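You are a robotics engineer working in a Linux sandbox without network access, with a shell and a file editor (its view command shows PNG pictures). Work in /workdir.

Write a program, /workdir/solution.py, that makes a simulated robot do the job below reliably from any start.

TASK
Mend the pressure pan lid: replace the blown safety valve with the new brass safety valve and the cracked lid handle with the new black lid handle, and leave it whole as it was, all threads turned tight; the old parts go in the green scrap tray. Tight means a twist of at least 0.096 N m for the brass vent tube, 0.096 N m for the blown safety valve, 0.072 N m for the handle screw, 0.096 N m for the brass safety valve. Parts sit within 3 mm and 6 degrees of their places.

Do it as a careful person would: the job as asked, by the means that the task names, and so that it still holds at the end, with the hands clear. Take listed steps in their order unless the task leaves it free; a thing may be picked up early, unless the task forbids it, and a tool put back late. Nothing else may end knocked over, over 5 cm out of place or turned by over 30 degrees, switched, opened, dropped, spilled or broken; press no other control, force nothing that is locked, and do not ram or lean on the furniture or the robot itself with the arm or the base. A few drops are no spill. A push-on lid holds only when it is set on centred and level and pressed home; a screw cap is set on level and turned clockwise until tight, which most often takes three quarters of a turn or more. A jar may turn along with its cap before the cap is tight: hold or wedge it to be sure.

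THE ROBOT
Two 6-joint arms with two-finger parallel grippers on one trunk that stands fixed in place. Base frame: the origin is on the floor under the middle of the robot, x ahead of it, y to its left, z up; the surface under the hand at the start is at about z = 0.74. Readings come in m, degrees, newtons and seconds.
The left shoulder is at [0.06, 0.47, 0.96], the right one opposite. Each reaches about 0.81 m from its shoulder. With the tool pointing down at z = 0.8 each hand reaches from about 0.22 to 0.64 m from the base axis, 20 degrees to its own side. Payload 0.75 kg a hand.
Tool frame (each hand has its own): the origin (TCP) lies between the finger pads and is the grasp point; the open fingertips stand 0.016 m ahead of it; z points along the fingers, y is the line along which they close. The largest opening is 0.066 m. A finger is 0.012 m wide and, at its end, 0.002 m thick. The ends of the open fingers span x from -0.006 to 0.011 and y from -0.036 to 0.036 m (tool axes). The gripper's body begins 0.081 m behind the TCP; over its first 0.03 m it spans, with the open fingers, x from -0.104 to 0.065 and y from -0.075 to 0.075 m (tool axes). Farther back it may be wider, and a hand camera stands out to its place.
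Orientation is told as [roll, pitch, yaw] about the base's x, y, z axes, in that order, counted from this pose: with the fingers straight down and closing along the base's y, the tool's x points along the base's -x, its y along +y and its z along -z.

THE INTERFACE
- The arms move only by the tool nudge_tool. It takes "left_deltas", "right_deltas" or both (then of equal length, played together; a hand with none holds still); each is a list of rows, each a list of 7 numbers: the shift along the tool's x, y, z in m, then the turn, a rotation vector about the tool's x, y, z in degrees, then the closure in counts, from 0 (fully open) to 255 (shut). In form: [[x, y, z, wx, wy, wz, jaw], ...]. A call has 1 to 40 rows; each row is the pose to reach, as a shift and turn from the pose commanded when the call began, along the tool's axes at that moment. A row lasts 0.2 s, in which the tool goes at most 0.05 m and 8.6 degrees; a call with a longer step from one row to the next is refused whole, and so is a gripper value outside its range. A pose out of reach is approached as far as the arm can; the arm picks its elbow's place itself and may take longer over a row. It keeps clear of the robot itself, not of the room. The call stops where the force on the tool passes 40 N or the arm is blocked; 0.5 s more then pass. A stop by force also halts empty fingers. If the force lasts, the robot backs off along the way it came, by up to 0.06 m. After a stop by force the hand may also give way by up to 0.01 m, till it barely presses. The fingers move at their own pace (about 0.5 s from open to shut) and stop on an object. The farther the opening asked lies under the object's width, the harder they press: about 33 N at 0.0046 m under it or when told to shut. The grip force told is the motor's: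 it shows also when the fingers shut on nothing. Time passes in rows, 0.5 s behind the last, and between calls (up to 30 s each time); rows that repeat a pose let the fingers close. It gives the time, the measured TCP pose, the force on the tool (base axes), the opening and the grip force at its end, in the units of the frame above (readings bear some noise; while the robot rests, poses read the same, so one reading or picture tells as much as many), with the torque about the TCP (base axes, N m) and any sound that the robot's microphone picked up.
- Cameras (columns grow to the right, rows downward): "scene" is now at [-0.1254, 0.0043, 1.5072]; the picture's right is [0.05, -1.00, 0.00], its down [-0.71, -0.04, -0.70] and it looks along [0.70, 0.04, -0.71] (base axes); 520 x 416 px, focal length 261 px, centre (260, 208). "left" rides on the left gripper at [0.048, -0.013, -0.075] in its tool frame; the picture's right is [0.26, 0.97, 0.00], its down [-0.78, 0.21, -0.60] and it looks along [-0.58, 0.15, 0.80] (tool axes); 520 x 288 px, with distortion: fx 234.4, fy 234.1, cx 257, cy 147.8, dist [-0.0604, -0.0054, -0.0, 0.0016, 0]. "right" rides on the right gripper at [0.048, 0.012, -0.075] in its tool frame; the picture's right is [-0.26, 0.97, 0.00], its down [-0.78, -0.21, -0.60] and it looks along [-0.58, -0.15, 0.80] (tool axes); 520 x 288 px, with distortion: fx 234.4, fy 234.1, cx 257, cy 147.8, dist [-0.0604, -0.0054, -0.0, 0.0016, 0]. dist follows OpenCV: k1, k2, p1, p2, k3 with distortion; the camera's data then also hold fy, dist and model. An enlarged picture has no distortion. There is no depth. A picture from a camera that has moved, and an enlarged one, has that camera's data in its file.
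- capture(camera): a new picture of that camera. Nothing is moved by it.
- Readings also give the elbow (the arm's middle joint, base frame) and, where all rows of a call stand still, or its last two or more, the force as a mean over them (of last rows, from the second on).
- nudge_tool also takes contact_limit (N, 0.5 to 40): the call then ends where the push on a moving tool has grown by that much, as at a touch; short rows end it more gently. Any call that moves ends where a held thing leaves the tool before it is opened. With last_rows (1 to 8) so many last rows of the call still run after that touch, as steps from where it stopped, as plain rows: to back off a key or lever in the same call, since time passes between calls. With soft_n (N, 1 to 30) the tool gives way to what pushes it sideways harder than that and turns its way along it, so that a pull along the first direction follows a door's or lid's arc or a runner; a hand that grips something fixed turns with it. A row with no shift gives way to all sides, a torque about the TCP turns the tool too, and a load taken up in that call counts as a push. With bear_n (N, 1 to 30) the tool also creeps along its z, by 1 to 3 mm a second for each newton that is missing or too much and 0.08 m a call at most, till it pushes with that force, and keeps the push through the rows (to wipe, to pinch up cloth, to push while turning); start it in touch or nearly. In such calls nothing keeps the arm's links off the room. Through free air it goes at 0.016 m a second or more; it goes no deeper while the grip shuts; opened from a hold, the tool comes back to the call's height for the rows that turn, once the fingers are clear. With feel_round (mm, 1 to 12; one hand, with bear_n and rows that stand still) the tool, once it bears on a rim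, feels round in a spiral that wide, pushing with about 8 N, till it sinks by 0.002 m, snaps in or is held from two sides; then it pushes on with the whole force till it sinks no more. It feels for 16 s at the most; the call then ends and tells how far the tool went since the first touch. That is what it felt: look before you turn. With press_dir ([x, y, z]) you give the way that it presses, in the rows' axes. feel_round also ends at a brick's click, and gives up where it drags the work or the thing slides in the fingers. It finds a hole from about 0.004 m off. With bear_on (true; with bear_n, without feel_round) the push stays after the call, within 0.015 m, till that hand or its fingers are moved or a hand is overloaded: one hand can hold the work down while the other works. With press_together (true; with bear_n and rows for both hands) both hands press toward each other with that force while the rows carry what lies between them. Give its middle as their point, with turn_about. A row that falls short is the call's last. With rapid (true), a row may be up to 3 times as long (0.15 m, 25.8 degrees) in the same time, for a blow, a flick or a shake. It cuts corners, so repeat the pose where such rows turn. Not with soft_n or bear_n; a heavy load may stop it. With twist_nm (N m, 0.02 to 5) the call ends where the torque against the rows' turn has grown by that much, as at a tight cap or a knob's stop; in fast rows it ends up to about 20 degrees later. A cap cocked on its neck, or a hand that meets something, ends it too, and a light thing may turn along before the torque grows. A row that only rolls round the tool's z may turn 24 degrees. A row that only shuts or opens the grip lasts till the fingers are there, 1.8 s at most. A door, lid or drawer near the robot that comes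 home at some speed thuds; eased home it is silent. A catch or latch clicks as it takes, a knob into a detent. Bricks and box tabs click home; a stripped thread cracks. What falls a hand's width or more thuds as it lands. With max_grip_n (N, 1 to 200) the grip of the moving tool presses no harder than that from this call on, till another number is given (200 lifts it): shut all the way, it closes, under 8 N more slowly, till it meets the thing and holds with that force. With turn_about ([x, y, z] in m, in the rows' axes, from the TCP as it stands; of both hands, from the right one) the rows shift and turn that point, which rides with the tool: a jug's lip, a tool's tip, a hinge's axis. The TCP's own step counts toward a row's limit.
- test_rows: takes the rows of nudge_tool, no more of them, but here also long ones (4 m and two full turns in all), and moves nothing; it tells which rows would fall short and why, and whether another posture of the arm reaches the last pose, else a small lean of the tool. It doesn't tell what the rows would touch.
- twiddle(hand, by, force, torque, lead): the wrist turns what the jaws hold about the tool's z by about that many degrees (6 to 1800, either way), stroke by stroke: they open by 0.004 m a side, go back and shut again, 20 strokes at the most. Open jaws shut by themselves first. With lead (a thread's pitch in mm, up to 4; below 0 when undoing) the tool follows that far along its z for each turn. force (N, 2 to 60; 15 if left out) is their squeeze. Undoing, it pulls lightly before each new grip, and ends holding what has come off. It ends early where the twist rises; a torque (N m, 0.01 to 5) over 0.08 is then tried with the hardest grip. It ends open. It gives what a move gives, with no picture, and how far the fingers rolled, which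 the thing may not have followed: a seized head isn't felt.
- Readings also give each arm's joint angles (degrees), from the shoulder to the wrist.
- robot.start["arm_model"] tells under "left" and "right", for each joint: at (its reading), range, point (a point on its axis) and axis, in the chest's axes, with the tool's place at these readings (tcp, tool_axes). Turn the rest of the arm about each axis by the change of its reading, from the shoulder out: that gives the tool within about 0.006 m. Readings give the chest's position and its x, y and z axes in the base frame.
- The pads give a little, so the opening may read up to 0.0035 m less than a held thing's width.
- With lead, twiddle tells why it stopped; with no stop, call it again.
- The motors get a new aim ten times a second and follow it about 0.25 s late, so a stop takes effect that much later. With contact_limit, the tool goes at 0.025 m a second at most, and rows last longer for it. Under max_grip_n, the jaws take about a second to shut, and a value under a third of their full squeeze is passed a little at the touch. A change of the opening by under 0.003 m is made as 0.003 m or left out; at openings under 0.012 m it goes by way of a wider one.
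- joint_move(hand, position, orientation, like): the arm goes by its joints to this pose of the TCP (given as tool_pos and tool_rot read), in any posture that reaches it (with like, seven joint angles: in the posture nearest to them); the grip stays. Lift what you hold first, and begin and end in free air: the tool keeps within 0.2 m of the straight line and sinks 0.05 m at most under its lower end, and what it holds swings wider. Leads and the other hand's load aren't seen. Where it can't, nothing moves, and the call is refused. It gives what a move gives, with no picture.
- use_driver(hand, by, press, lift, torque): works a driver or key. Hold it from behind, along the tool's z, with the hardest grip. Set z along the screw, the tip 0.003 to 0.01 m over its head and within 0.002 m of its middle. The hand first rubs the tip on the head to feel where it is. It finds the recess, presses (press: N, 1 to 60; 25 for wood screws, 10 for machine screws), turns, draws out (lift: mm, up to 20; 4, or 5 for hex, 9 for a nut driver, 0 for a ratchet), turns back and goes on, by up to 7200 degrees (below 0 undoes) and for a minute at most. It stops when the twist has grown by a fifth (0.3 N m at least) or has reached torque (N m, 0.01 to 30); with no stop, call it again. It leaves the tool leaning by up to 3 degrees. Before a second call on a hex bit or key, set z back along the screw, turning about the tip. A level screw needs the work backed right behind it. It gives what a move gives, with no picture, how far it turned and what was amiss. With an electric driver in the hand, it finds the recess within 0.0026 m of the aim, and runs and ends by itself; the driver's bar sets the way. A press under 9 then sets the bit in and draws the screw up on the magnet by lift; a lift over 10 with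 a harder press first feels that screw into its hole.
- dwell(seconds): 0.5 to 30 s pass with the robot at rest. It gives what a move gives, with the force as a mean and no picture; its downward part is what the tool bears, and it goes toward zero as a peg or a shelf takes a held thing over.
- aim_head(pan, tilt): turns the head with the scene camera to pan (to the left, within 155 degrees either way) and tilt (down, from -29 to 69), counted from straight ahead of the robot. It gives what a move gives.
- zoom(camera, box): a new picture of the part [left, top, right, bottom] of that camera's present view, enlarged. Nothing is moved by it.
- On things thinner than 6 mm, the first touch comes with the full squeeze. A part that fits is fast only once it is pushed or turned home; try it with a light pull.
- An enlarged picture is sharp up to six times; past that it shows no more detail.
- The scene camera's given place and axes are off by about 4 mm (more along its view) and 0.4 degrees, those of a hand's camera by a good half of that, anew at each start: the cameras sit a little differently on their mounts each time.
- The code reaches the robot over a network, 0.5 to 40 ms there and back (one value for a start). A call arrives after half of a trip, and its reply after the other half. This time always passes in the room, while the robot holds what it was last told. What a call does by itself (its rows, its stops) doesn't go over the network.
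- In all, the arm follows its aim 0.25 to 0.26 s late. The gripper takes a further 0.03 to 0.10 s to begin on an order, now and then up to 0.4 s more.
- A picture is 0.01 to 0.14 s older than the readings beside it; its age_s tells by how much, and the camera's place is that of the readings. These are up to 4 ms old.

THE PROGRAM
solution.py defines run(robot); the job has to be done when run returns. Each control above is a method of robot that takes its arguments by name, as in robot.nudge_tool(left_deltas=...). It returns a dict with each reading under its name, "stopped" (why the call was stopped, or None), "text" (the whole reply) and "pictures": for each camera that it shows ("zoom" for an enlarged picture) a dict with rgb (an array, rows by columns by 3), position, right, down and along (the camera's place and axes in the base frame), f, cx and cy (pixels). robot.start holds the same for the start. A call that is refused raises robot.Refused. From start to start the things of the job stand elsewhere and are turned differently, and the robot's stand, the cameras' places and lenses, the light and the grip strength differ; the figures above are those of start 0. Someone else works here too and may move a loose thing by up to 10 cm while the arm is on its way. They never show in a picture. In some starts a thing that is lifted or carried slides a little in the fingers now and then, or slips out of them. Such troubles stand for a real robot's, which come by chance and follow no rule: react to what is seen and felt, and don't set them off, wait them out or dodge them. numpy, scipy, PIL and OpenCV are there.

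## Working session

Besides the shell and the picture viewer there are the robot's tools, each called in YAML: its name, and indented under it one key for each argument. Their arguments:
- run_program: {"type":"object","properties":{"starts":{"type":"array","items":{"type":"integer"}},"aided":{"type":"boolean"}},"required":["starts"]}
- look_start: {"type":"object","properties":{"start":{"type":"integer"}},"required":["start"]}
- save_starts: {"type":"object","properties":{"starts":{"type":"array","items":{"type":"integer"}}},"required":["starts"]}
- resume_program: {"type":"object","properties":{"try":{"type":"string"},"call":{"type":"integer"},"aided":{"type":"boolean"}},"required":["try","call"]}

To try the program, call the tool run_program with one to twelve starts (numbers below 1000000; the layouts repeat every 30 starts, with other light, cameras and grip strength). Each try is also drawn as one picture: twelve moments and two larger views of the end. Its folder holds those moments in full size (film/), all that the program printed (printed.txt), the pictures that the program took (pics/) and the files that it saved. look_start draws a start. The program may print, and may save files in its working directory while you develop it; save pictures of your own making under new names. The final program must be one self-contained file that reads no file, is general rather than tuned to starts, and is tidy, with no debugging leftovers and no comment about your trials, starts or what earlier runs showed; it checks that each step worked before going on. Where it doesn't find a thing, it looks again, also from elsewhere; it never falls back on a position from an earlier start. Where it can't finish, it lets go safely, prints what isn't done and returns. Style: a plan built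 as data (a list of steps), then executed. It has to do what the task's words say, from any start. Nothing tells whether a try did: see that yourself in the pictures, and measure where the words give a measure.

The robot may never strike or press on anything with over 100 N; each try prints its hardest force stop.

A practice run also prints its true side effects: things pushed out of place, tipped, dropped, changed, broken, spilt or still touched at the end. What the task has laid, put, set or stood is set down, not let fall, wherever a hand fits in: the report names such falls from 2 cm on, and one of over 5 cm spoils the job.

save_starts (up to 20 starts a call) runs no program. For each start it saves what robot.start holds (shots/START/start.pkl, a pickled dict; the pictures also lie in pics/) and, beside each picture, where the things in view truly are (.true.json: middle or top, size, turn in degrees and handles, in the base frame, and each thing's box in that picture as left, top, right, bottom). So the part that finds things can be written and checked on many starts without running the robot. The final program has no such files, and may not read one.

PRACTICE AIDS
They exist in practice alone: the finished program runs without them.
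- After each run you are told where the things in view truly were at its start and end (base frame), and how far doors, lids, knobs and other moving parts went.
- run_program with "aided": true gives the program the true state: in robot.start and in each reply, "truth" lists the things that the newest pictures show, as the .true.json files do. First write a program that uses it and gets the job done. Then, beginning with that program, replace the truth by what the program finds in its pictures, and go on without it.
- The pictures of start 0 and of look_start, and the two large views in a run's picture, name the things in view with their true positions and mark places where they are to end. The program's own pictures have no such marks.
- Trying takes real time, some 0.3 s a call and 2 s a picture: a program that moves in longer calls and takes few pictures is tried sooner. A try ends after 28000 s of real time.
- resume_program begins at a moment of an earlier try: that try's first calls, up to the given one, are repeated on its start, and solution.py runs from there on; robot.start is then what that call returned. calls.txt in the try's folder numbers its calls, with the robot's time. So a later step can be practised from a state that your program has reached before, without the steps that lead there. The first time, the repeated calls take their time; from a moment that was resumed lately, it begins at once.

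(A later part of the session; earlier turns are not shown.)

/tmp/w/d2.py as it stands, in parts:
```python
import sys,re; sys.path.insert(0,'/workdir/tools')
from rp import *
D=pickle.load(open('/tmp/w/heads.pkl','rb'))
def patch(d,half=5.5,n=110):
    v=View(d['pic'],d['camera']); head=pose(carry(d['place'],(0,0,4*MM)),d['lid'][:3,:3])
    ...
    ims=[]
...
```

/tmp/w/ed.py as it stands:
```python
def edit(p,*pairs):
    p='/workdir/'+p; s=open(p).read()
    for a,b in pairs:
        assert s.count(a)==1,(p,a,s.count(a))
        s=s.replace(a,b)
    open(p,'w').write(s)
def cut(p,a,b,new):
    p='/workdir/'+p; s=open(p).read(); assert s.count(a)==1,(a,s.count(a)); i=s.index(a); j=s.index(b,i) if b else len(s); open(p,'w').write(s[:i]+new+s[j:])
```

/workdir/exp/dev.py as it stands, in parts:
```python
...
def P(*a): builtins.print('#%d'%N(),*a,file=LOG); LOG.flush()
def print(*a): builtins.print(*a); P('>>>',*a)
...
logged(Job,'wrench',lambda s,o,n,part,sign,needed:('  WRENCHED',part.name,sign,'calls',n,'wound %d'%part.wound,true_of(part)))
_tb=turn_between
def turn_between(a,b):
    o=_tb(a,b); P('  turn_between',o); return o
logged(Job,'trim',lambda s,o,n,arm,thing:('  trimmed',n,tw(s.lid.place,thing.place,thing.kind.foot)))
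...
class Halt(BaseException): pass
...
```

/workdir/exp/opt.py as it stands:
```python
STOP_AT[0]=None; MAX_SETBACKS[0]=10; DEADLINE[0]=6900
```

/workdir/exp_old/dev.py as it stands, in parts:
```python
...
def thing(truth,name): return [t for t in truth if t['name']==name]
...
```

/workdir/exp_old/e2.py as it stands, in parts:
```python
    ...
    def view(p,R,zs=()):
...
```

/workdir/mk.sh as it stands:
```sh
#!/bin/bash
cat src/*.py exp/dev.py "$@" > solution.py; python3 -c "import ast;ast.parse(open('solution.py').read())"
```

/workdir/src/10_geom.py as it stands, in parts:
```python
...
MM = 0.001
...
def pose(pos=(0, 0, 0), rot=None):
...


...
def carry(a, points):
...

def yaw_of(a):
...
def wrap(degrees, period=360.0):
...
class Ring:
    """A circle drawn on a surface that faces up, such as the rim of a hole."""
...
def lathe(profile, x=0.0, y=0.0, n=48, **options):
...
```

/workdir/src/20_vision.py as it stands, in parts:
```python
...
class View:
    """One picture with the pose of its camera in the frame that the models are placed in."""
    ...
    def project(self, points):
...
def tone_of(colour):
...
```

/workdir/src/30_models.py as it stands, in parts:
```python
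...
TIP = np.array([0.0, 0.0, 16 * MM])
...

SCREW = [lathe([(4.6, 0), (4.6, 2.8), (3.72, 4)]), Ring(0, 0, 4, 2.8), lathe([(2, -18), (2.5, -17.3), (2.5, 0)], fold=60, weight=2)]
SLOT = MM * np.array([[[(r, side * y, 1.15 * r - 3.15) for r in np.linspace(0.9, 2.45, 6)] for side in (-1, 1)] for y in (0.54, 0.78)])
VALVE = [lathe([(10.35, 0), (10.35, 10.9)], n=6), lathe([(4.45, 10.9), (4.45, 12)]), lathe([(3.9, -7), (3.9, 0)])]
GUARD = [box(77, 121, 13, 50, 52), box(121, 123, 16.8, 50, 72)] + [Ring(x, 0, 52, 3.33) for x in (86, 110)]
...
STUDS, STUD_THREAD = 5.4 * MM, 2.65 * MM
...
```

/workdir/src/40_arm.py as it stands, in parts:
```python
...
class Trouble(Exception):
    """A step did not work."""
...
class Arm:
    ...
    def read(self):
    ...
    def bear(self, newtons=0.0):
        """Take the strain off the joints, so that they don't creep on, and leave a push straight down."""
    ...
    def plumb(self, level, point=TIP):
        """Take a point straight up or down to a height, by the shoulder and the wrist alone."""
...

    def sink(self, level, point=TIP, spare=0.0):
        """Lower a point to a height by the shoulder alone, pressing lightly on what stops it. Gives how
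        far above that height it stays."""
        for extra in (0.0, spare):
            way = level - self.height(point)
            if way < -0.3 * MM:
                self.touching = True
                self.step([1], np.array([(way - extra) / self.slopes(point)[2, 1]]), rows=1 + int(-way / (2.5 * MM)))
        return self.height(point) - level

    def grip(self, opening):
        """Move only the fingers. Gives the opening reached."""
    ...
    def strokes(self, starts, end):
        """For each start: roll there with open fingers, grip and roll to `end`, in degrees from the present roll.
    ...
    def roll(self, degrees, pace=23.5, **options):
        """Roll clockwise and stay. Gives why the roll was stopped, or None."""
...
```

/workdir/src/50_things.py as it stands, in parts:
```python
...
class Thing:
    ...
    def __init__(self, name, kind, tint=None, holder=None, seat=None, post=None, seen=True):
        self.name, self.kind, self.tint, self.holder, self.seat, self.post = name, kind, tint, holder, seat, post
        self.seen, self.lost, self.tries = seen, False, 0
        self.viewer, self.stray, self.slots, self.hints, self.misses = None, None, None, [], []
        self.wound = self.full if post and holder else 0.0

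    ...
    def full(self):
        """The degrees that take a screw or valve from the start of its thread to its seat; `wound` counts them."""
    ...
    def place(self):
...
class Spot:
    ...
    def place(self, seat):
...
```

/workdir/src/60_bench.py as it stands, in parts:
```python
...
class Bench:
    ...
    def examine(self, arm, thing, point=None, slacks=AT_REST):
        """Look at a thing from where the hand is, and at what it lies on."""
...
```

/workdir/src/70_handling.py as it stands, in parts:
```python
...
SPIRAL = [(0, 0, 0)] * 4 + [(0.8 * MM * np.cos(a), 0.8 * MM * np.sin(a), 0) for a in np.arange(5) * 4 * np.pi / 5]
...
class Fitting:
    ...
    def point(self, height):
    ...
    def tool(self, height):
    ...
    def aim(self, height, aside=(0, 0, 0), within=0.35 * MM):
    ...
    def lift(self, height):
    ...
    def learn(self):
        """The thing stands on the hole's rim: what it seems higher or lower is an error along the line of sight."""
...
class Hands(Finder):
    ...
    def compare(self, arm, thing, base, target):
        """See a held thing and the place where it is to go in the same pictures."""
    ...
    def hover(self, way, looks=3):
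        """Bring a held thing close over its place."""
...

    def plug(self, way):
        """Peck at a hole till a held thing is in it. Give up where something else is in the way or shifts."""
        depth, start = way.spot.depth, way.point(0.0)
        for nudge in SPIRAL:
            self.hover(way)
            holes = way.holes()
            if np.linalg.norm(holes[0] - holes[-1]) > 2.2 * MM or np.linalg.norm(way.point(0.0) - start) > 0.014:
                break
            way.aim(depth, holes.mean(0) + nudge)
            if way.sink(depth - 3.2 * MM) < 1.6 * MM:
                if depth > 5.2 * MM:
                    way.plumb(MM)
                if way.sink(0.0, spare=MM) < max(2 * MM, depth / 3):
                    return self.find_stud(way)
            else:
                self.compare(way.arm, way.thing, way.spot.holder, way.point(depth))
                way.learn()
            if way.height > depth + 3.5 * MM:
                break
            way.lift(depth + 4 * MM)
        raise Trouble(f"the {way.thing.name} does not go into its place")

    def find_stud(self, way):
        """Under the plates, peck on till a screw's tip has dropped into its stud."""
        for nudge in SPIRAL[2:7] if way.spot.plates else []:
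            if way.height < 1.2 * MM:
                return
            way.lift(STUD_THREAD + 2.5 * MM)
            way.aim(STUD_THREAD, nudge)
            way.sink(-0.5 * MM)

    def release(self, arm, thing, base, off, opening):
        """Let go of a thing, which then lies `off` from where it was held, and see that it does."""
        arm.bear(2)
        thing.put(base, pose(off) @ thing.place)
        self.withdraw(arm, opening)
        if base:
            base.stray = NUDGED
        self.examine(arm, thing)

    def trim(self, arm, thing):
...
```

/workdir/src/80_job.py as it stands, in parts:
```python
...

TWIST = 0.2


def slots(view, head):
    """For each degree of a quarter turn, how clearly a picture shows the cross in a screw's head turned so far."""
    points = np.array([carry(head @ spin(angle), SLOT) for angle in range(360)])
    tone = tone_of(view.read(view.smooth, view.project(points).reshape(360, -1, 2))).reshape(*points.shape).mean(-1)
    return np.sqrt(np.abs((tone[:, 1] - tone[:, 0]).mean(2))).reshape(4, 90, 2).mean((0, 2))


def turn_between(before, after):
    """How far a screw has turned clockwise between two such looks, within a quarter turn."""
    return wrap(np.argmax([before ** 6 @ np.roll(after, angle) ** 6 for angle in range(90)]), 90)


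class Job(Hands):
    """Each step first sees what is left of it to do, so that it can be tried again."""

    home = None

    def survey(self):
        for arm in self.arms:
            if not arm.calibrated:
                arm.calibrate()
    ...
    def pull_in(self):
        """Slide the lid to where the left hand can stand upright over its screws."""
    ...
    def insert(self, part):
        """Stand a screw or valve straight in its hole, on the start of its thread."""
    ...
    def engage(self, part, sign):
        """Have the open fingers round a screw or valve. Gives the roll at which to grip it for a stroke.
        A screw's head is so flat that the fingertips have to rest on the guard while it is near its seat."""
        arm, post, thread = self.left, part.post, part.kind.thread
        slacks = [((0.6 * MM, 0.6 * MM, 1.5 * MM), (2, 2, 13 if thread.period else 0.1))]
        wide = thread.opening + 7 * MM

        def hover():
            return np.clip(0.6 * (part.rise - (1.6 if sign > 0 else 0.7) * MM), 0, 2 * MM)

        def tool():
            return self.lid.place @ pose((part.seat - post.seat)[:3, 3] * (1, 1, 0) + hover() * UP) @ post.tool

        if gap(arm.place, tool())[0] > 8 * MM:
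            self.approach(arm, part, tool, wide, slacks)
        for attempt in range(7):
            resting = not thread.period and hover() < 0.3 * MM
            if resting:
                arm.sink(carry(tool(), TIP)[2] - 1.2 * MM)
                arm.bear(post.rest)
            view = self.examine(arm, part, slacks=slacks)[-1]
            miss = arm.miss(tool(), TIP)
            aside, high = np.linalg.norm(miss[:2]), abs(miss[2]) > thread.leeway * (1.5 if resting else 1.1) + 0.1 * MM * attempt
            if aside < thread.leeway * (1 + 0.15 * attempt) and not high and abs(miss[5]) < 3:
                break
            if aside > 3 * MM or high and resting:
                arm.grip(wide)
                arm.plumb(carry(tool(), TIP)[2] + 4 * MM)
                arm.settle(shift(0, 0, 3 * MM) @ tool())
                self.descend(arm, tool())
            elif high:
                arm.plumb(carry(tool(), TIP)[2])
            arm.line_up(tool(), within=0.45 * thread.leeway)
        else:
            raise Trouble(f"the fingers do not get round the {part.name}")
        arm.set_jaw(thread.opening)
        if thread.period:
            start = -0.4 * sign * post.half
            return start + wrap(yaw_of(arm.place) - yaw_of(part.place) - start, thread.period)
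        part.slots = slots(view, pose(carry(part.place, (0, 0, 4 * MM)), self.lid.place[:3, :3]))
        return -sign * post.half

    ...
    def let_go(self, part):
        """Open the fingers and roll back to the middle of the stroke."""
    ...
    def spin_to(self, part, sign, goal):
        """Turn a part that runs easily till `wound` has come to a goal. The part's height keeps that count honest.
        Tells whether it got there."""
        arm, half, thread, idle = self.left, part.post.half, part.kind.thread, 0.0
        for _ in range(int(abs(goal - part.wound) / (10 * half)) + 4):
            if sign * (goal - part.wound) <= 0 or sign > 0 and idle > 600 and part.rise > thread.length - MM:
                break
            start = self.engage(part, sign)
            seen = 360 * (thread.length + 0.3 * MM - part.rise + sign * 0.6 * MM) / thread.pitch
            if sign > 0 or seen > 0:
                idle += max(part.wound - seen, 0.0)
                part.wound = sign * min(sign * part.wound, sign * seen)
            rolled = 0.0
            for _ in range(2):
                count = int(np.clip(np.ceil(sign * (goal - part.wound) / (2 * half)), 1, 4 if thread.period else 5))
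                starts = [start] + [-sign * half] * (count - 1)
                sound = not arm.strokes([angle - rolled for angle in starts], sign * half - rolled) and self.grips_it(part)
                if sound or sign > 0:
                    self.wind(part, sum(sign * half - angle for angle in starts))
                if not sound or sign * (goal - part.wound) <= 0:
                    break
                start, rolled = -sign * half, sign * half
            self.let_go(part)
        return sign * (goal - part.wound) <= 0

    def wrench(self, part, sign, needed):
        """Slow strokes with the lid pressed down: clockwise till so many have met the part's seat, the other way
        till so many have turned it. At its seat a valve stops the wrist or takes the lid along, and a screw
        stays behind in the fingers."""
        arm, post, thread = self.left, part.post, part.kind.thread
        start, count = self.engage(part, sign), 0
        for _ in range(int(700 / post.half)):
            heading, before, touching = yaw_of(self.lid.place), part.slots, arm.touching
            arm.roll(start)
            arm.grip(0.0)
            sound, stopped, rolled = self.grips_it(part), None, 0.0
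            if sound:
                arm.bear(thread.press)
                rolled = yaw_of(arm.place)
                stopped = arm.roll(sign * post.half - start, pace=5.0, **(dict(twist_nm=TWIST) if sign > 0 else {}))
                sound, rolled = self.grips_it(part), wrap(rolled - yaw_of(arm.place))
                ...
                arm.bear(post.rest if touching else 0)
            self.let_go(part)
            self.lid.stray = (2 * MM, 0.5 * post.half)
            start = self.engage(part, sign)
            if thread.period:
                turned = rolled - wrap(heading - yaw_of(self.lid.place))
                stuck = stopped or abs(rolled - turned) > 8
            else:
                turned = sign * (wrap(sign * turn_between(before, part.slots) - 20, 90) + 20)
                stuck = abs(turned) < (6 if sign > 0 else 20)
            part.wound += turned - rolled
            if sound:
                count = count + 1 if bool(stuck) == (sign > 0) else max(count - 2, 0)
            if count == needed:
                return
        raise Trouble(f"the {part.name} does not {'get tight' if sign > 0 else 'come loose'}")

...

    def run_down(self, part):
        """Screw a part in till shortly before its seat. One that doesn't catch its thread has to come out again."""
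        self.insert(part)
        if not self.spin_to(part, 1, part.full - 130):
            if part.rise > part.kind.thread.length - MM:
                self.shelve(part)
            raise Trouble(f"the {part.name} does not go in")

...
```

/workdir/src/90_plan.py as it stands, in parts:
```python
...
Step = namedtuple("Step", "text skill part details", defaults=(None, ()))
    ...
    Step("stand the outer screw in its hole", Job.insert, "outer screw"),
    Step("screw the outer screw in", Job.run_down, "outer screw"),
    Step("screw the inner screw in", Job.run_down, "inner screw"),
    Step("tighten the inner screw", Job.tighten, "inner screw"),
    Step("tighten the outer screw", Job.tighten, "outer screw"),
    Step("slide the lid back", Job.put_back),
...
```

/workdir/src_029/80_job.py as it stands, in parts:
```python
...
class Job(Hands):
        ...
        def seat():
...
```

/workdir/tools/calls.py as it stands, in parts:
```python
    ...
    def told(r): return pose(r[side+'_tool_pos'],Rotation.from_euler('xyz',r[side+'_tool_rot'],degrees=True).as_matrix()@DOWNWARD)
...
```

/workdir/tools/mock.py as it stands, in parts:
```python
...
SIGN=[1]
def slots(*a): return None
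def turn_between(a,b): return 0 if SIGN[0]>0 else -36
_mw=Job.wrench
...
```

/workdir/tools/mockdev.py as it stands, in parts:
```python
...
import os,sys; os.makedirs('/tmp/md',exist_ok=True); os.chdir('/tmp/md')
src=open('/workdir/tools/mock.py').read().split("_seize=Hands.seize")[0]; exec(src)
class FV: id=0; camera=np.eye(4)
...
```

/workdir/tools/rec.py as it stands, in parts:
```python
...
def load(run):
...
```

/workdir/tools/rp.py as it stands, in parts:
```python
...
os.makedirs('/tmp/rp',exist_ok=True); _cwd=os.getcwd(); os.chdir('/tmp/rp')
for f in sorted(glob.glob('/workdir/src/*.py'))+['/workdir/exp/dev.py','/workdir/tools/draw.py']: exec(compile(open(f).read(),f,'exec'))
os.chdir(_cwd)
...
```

```bash
cd /workdir && mkdir -p old && tar czf old/src_035.tgz src exp tools && cat > /tmp/w/e36.py <<'EOF'
exec(open('/tmp/w/ed.py').read())
edit('src/30_models.py',
 ("SCREW = [lathe([(4.6, 0), (4.6, 2.8), (3.72, 4)]), Ring(0, 0, 4, 2.8),","SCREW = [lathe([(4.55, 0), (4.55, 2.8), (3.68, 4)]), Ring(0, 0, 4, 2.78),"))
cut('src/30_models.py',"SLOT = MM","VALVE = [","")
edit('src/50_things.py',("self.viewer, self.stray, self.slots, self.hints","self.viewer, self.stray, self.face, self.hints"))
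cut('src/80_job.py',"TWIST = 0.2","class Job(Hands)",'''TWIST = 0.2
FACE = MM * np.stack([*np.meshgrid(*[np.linspace(-3.2, 3.2, 64)] * 2), np.full((64, 64), 4.0)], -1)


def face_disc(radius):
    return np.repeat(np.linalg.norm(FACE[..., :2], axis=-1, keepdims=True) < radius, 3, -1).astype(np.float32)


def face_of(view, head):
    """The fine detail in the top of a screw's head, as if seen from straight above."""
    tone, disc = tone_of(view.read(view.smooth, view.project(carry(head, FACE)))), face_disc(2.6 * MM)
    return tone - cv2.GaussianBlur(tone * disc, (0, 0), 2.5) / (cv2.GaussianBlur(disc, (0, 0), 2.5) + 1e-6)


def likeness(before, after):
    """Near 1 where the cross in a screw's head has not turned between two looks."""
    return cv2.matchTemplate(before, after[5:-5, 5:-5], cv2.TM_CCORR_NORMED, mask=face_disc(2 * MM)[5:-5, 5:-5]).max()


''')
edit('src/80_job.py',
 ("return np.clip(0.6 * (part.rise - (1.6 if sign > 0 else 0.7) * MM), 0, 2 * MM)",
  "return np.clip(0.8 * (part.rise - 1.6 * MM) if sign > 0 else 0.6 * (part.rise - 0.7 * MM), 0, 2.4 * MM)"),
 ("        wide = thread.opening + 7 * MM\n","        wide, rested = thread.opening + 7 * MM, 0.0\n"),
 ("""            if resting:
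                arm.sink(carry(tool(), TIP)[2] - 1.2 * MM)
                arm.bear(post.rest)
""","""            if resting:
                if abs(arm.told[2, 3] - rested) > 0.25 * MM:
                    arm.sink(carry(tool(), TIP)[2] - 1.2 * MM, again=attempt > 0)
                arm.bear(post.rest)
                rested = arm.told[2, 3]
"""),
 ("part.slots = slots(view, pose(carry(part.place, (0, 0, 4 * MM)), self.lid.place[:3, :3]))",
  "part.face = face_of(view, pose(part.place[:3, 3], self.lid.place[:3, :3]))"),
 ("""            seen = 360 * (thread.length + 0.3 * MM - part.rise + sign * 0.6 * MM) / thread.pitch
            if sign > 0 or seen > 0:
""","""            if (part.rise if sign > 0 else thread.length - part.rise) > 1.3 * MM:
                seen = 360 * (thread.length - part.rise + sign * 0.8 * MM) / thread.pitch
"""),
 ("heading, before, touching = yaw_of(self.lid.place), part.slots, arm.touching","heading, before, touching = yaw_of(self.lid.place), part.face, arm.touching"),
 ("""                turned = sign * (wrap(sign * turn_between(before, part.slots) - 20, 90) + 20)
                stuck = abs(turned) < (6 if sign > 0 else 20)
""","""                stuck = likeness(before, part.face) > (0.63 if sign > 0 else 0.5)
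                turned = 0.0 if stuck else rolled
"""),
 ('''    def run_down(self, part):
        """Screw a part in till shortly before its seat. One that doesn't catch its thread has to come out again."""
        self.insert(part)
        if not self.spin_to(part, 1, part.full - 130):
''','''    def run_down(self, part, goal=None):
        """Screw a part in by so many degrees, or else till about its seat. One that doesn't catch its thread
        has to come out again."""
        self.insert(part)
        if not self.spin_to(part, 1, goal or part.full + (-130 if part.kind.thread.period else 130)):
'''))
edit('src/40_arm.py',
 ('''    def sink(self, level, point=TIP, spare=0.0):''','''    def sink(self, level, point=TIP, spare=0.0, again=True):'''),
 ("        for extra in (0.0, spare):\n","        for extra in (0.0, spare) if again else (0.0,):\n"))
cut('src/70_handling.py',"    def plug(self, way):","    def release(self",'''    def plug(self, way):
        """Peck at a hole till a held thing is in it. Give up where something else is in the way or shifts."""
        depth, start = way.spot.depth, way.point(0.0)
        for nudge in SPIRAL:
            self.hover(way)
            holes = way.holes()
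            if np.linalg.norm(holes[0] - holes[-1]) > 2.2 * MM or np.linalg.norm(way.point(0.0) - start) > 0.014:
                break
            if self.peck(way, holes.mean(0) + nudge):
                return self.find_stud(way) if way.spot.plates else None
            if way.height > depth + 3.5 * MM:
                break
            way.lift(depth + 4 * MM)
            if way.spot.plates:
                self.examine(way.arm, way.spot.plates[-1])
        raise Trouble(f"the {way.thing.name} does not go into its place")

    def peck(self, way, aside):
        """Try once to lower a held thing into its hole, or through the plates. Tells whether that worked."""
        depth = way.spot.depth
        way.aim(depth - (MM if way.spot.plates else 0), aside)
        if way.sink(depth - 3.2 * MM) > 1.6 * MM:
            self.compare(way.arm, way.thing, way.spot.holder, way.point(depth))
            way.learn()
            return False
        if way.spot.plates:
            way.aim(depth - 4.5 * MM, way.holes()[0])
            return way.sink(depth - 5.7 * MM) < 2 * MM
        if depth > 5.2 * MM:
            way.plumb(MM)
        return way.sink(0.0, spare=MM) < max(2 * MM, depth / 3)

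    def find_stud(self, way):
        """Under the plates, peck on till a screw's tip has dropped into its stud."""
        way.plumb(STUD_THREAD + 1.5 * MM)
        for count, nudge in enumerate(SPIRAL[2:8]):
            if count:
                way.lift(STUD_THREAD + 2.5 * MM)
            way.aim(STUD_THREAD, nudge)
            if way.sink(-0.5 * MM) < 1.7 * MM:
                return

''')
edit('src/90_plan.py',
 ('''    Step("screw the outer screw in", Job.run_down, "outer screw"),
    Step("screw the inner screw in", Job.run_down, "inner screw"),
    Step("tighten the inner screw", Job.tighten, "inner screw"),
''','''    Step("start the outer screw on its thread", Job.run_down, "outer screw", (750,)),
    Step("screw the inner screw in", Job.run_down, "inner screw"),
    Step("tighten the inner screw", Job.tighten, "inner screw"),
    Step("screw the outer screw in", Job.run_down, "outer screw"),
'''))
edit('exp/dev.py',("""_tb=turn_between
def turn_between(a,b):
    o=_tb(a,b); P('  turn_between',o); return o""","""_tb=likeness
def likeness(a,b):
    o=_tb(a,b); P('  likeness %.2f'%o); return o"""))
edit('tools/mock.py',("""def slots(*a): return None
def turn_between(a,b): return 0 if SIGN[0]>0 else -36""","""def face_of(*a): return None
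def likeness(a,b): return 0.9 if SIGN[0]>0 else 0.2"""))
EOF
python3 /tmp/w/e36.py && sed -n '/def carry/,/^$/p' src/10_geom.py && cat > /tmp/w/d4.py <<'EOF'
exec(open('/tmp/w/d2.py').read().split("if __name__")[0])
pairs=[(a,b) for a,b in zip(D,D[1:]) if a['run']==b['run'] and a['step']==b['step'] and b['wrench']]
F={id(d):face_of(View(d['pic'],d['camera']),pose(d['place'][:3,3],d['lid'][:3,:3])) for p in pairs for d in p}
tr=np.array([abs(wrap((a['yaw']-yaw_of(a['lid']))-(b['yaw']-yaw_of(b['lid'])))) for a,b in pairs])
L=np.array([likeness(F[id(a)],F[id(b)]) for a,b in pairs])
for lo,hi in ((0,2.5),(2.5,5),(5,8),(8,12),(12,20),(20,28),(28,50)):
    s=(tr>=lo)&(tr<hi); print('   %2d-%2d'%(lo,hi),s.sum(),np.round(np.percentile(L[s],[0,5,25,50,75,95,100])*100).astype(int))
EOF
python3 /tmp/w/d4.py
```

```text
def carry(a, points):
    return np.asarray(points, float) @ a[:3, :3].T + a[:3, 3]

  likeness 0.34
  likeness 0.24
  likeness 0.07
  likeness 0.17
  likeness 0.04
  likeness 0.16
  likeness 0.13
  likeness 0.23
  likeness 0.24
  likeness 0.16
  likeness 0.20
  likeness 0.04
  likeness 0.16
  likeness 0.05
  likeness 0.16
  likeness 0.11
  likeness 0.16
  likeness 0.18
  likeness 0.25
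  likeness 0.35
  likeness 0.06
  likeness 0.12
  likeness 0.23
  likeness 0.04
  likeness 0.16
  likeness 0.13
  likeness 0.19
  likeness 0.19
  likeness 0.14
  likeness 0.13
  likeness 0.22
  likeness 0.71
  likeness 0.88
  likeness 0.73
  likeness 0.77
  likeness 0.83
  likeness 0.81
  likeness 0.17
  likeness 0.20
  likeness 0.51
  likeness 0.90
  likeness 0.86
  likeness 0.91
  likeness 0.87
  likeness 0.86
  likeness 0.22
  likeness 0.20
  likeness 0.25
  likeness 0.48
  likeness 0.12
  likeness 0.06
  likeness 0.16
  likeness 0.06
  likeness 0.18
  likeness 0.10
  likeness 0.11
  likeness 0.10
  likeness 0.10
  likeness 0.21
  likeness 0.63
  likeness 0.49
  likeness 0.77
  likeness 0.75
  likeness 0.74
  likeness 0.77
  likeness 0.77
  likeness 0.06
  likeness 0.05
  likeness 0.19
  likeness 0.13
  likeness 0.87
  likeness 0.84
  likeness 0.84
  likeness 0.87
  likeness 0.74
  likeness 0.41
  likeness 0.53
  likeness 0.77
  likeness 0.81
  likeness 0.89
  likeness 0.82
  likeness 0.73
  likeness 0.50
  likeness 0.85
  likeness 0.80
  likeness 0.79
  likeness 0.80
  likeness 0.84
  likeness 0.48
  likeness 0.24
  likeness 0.26
  likeness 0.16
  likeness 0.04
  likeness 0.14
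  likeness 0.12
  likeness 0.21
  likeness 0.15
  likeness 0.12
  likeness 0.07
  likeness 0.13
  likeness 0.26
  likeness 0.09
  likeness 0.09
  likeness 0.06
  likeness 0.13
  likeness 0.46
  likeness 0.27
  likeness 0.20
  likeness 0.20
  likeness 0.21
  likeness 0.29
  likeness 0.27
  likeness 0.20
  likeness 0.41
  likeness 0.92
  likeness 0.89
  likeness 0.85
  likeness 0.85
  likeness 0.85
  likeness 0.25
  likeness 0.68
  likeness 0.90
  likeness 0.91
  likeness 0.89
  likeness 0.91
  likeness 0.92
  likeness 0.88
  likeness 0.87
  likeness 0.83
  likeness 0.88
  likeness 0.87
  likeness 0.89
  likeness 0.87
  likeness 0.92
  likeness 0.91
  likeness 0.90
  likeness 0.27
  likeness 0.17
  likeness 0.43
  likeness 0.21
  likeness 0.53
  likeness 0.42
  likeness 0.39
  likeness 0.51
  likeness 0.52
  likeness 0.54
  likeness 0.42
  likeness 0.45
  likeness 0.49
  likeness 0.64
  likeness 0.92
  likeness 0.92
  likeness 0.93
  likeness 0.93
  likeness 0.92
  likeness 0.37
  likeness 0.18
  likeness 0.29
  likeness 0.35
  likeness 0.28
  likeness 0.39
  likeness 0.23
  likeness 0.20
  likeness 0.13
  likeness 0.74
  likeness 0.82
  likeness 0.83
  likeness 0.88
  likeness 0.69
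  likeness 0.80
  likeness 0.11
  likeness 0.07
  likeness 0.17
  likeness 0.12
  likeness 0.07
  likeness 0.12
  likeness 0.13
  likeness 0.08
  likeness 0.13
  likeness 0.39
  likeness 0.86
  likeness 0.90
  likeness 0.86
  likeness 0.79
  likeness 0.76
  likeness 0.07
  likeness 0.16
  likeness 0.23
  likeness 0.11
  likeness 0.28
  likeness 0.11
  likeness 0.04
  likeness 0.09
  likeness 0.15
  likeness 0.05
  likeness 0.62
  likeness 0.77
  likeness 0.79
  likeness 0.95
  likeness 0.92
  likeness 0.91
  likeness 0.48
  likeness 0.23
  likeness 0.35
  likeness 0.23
  likeness 0.34
  likeness 0.34
  likeness 0.35
  likeness 0.23
  likeness 0.19
  likeness 0.23
  likeness 0.37
  likeness 0.40
  likeness 0.19
  likeness 0.17
  likeness 0.47
  likeness 0.43
  likeness 0.23
  likeness 0.08
  likeness 0.13
  likeness 0.16
  likeness 0.18
  likeness 0.05
  likeness 0.06
  likeness 0.05
  likeness 0.32
  likeness 0.12
  likeness 0.09
  likeness 0.18
  likeness 0.14
  likeness 0.13
  likeness 0.32
  likeness 0.61
  likeness 0.66
  likeness 0.66
  likeness 0.52
  likeness 0.12
  likeness 0.09
  likeness 0.02
  likeness 0.10
  likeness 0.08
  likeness 0.08
  likeness 0.11
  likeness 0.03
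  likeness 0.07
  likeness 0.27
  likeness 0.59
  likeness 0.67
  likeness 0.79
  likeness 0.84
  likeness 0.87
  likeness 0.74
  likeness 0.10
  likeness 0.13
  likeness 0.31
  likeness 0.24
  likeness 0.28
  likeness 0.07
  likeness 0.13
  likeness 0.22
  likeness 0.11
  likeness 0.20
  likeness 0.11
  likeness 0.13
  likeness 0.16
  likeness 0.65
  likeness 0.84
  likeness 0.68
  likeness 0.82
  likeness 0.76
  likeness 0.69
  likeness 0.11
  likeness 0.07
  likeness 0.14
  likeness 0.10
  likeness 0.08
  likeness 0.24
  likeness 0.15
  likeness 0.85
  likeness 0.94
  likeness 0.45
  likeness 0.61
  likeness 0.80
  likeness 0.81
  likeness 0.92
  likeness 0.83
  likeness 0.87
  likeness 0.58
  likeness 0.64
  likeness 0.12
  likeness 0.12
  likeness 0.08
  likeness 0.11
  likeness 0.09
  likeness 0.12
  likeness 0.10
  likeness 0.22
  likeness 0.10
  likeness 0.03
  likeness 0.66
  likeness 0.76
  likeness 0.81
  likeness 0.79
  likeness 0.67
  likeness 0.60
  likeness 0.08
  likeness 0.06
  likeness 0.12
  likeness 0.16
  likeness 0.12
  likeness 0.13
  likeness 0.08
  likeness 0.08
  likeness 0.30
  likeness 0.56
  likeness 0.66
  likeness 0.57
  likeness 0.85
  likeness 0.89
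  likeness 0.80
  likeness 0.31
  likeness 0.71
  likeness 0.88
  likeness 0.80
  likeness 0.83
  likeness 0.31
  likeness 0.23
  likeness 0.21
  likeness 0.27
  likeness 0.45
  likeness 0.43
  likeness 0.32
  likeness 0.11
  likeness 0.38
  likeness 0.21
  likeness 0.33
  likeness 0.26
  likeness 0.07
  likeness 0.31
  likeness 0.41
  likeness 0.46
  likeness 0.14
  likeness 0.12
  likeness 0.15
  likeness 0.15
  likeness 0.21
  likeness 0.29
  likeness 0.27
  likeness 0.35
  likeness 0.28
  likeness 0.37
  likeness 0.91
  likeness 0.90
  likeness 0.80
  likeness 0.91
  likeness 0.86
  likeness 0.23
  likeness 0.24
  likeness 0.19
  likeness 0.28
  likeness 0.27
  likeness 0.26
  likeness 0.19
  likeness 0.35
  likeness 0.86
  likeness 0.87
  likeness 0.91
  likeness 0.72
  likeness 0.76
  likeness 0.90
  likeness 0.85
  likeness 0.82
    0- 2 106 [15 66 79 85 89 92 95]
    2- 5 12 [21 41 66 77 83 90 91]
    5- 8 7 [63 65 71 73 78 82 83]
    8-12 6 [50 50 54 60 64 67 68]
   12-20 15 [34 36 43 48 57 64 66]
   20-28 7 [13 16 24 30 35 39 39]
   28-50 219 [ 2  5 11 16 25 43 54]
```

```bash
cd /workdir && python3 - <<'EOF'
exec(open('/tmp/w/ed.py').read())
edit('src/80_job.py',("likeness(before, part.face) > (0.63 if sign > 0 else 0.5)","likeness(before, part.face) > 0.6"))
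EOF
cat > exp/tight.py <<'EOF'

def rel(job,part):
    n,ts=TRUTH['handle screw']; t=min(ts,key=lambda t:np.linalg.norm((np.array(t['centre'])-part.focus)[:2]))
    lid=TRUTH['pressure pan lid'][1][0]
    return t['yaw']-lid['yaw']
def extra(job):
    job.survey(); job.pull_in()
    which=int(abs(job.link.robot.start['left_tool_pos'][0])*1e4)%3
    part=job.things['inner screw' if which==0 else 'outer screw']
    arm,post,thread=job.left,part.post,part.kind.thread
    job.engage(part,1); last=[rel(job,part)]; total=[0.0]; out=[]
    def note_turn(tag,extra=''):
        r=rel(job,part); d=wrap(last[0]-r); last[0]=r; total[0]+=d
        P('XX',part.name,tag,'turned %d total %d'%(d,total[0]),extra); out.append('%s%d'%(tag,total[0])); return d
    def stroke(tag,sign,press=6,pace=5.0,twist=None):
        start=-sign*post.half; touching=arm.touching
        arm.roll(start); arm.grip(0.0); op=arm.opening; arm.bear(press); t0=arm.torque; r0=yaw_of(arm.place)
        stopped=arm.roll(sign*post.half-start,pace=pace,**(dict(twist_nm=twist) if twist else {}))
        t1=arm.torque; rolled=wrap(r0-yaw_of(arm.place)); op1=arm.opening; f=arm.force.copy()
        arm.bear(post.rest if touching else 0); job.let_go(part); job.lid.stray=(2*MM,0.5*post.half); job.engage(part,sign)
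        return note_turn(tag+('!' if stopped else ':'),'rolled %d T %.3f %.3f op %.1f %.1f Fz %.1f'%(rolled,t0,t1,op*1e3,op1*1e3,f[2])),stopped
    try:
        for _ in range(3): stroke('A',1,twist=0.2)
        for _ in range(6):
            stroke('B',-1)
            if total[0]<-110: break
        for tw_ in (0.04,0.06,0.08,0.10,0.12):
            for _ in range(5 if tw_==0.04 else 2):
                d,st=stroke('C%d'%round(tw_*100),1,press=3,pace=2.0,twist=tw_)
                if st: break
        for _ in range(3): stroke('D',1,twist=0.2)
        for _ in range(2): stroke('E',1,press=12,twist=0.3)
        arm.strokes([-post.half]*4,post.half); job.let_go(part); job.engage(part,1); note_turn('F:')
    except Trouble as e: P('TROUBLE',e)
    builtins.print(part.name,' '.join(out))
    raise Halt()
EOF
./mk.sh exp/watch.py exp/opt.py && python3 tools/mockdev.py 5 | tail -3; ./mk.sh exp/watch.py exp/opt.py exp/tight.py; grep -n '"name": "pressure pan lid"' -A12 shots/5/*scene*.true.json | head -5; python3 -c "
import pickle
for n in range(0,20): print(int(abs(pickle.load(open(f'/workdir/shots/{n}/start.pkl','rb'))['left_tool_pos'][0])*1e4)%3,end=' ')"
```

```text
left: [] real 53
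1 2 0 2 2 1 2 2 1 0 2 0 2 1 2 0 2 0 1 2 grep: shots/5/*scene*.true.json: No such file or directory
```

```bash
cd /workdir && sed -i "s/lid=TRUTH\['pressure pan lid'\]\[1\]\[0\]/lid=min(TRUTH['pressure pan lid'][1],key=lambda t:t['centre'][2])/" exp/tight.py && ./mk.sh exp/watch.py exp/opt.py exp/tight.py && python3 - <<'EOF'
import pickle
C=pickle.load(open('/workdir/runs/035_start46/calls.pkl','rb'))['calls']
for c in C[1700:1712]:
    t=c['reply'].get('truth')
    if t: print([ (x['name'],x.get('centre'),x.get('yaw')) for x in t]); break
EOF
```

```text
[('pressure pan lid', [0.434, 0.158, 0.76], -122.0), ('black lid handle', [0.365, 0.045, 0.769], -119.0), ('steel hand guard', [0.386, 0.083, 0.801], -122.0), ('small whistle weight', [0.44, 0.167, 0.802], -122.0), ('handle screw', [0.394, 0.095, 0.785], 164.0), ('handle screw', [0.381, 0.074, 0.786], -4.0), ('blown safety valve', [0.432, -0.228, 0.753], -61.0), ('cracked lid handle', [0.479, -0.186, 0.752], 179.0), ('scrap tray', None, -91.0), ('green scrap tray', [0.475, -0.191, 0.755], -91.0), ('cross screwdriver', [0.428, 0.4, 0.759], -3.0), ('pan lid leaflet', [0.761, 0.108, 0.873], -88.0), ('repair tray', [0.43, 0.462, 0.76], -93.0)]
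```

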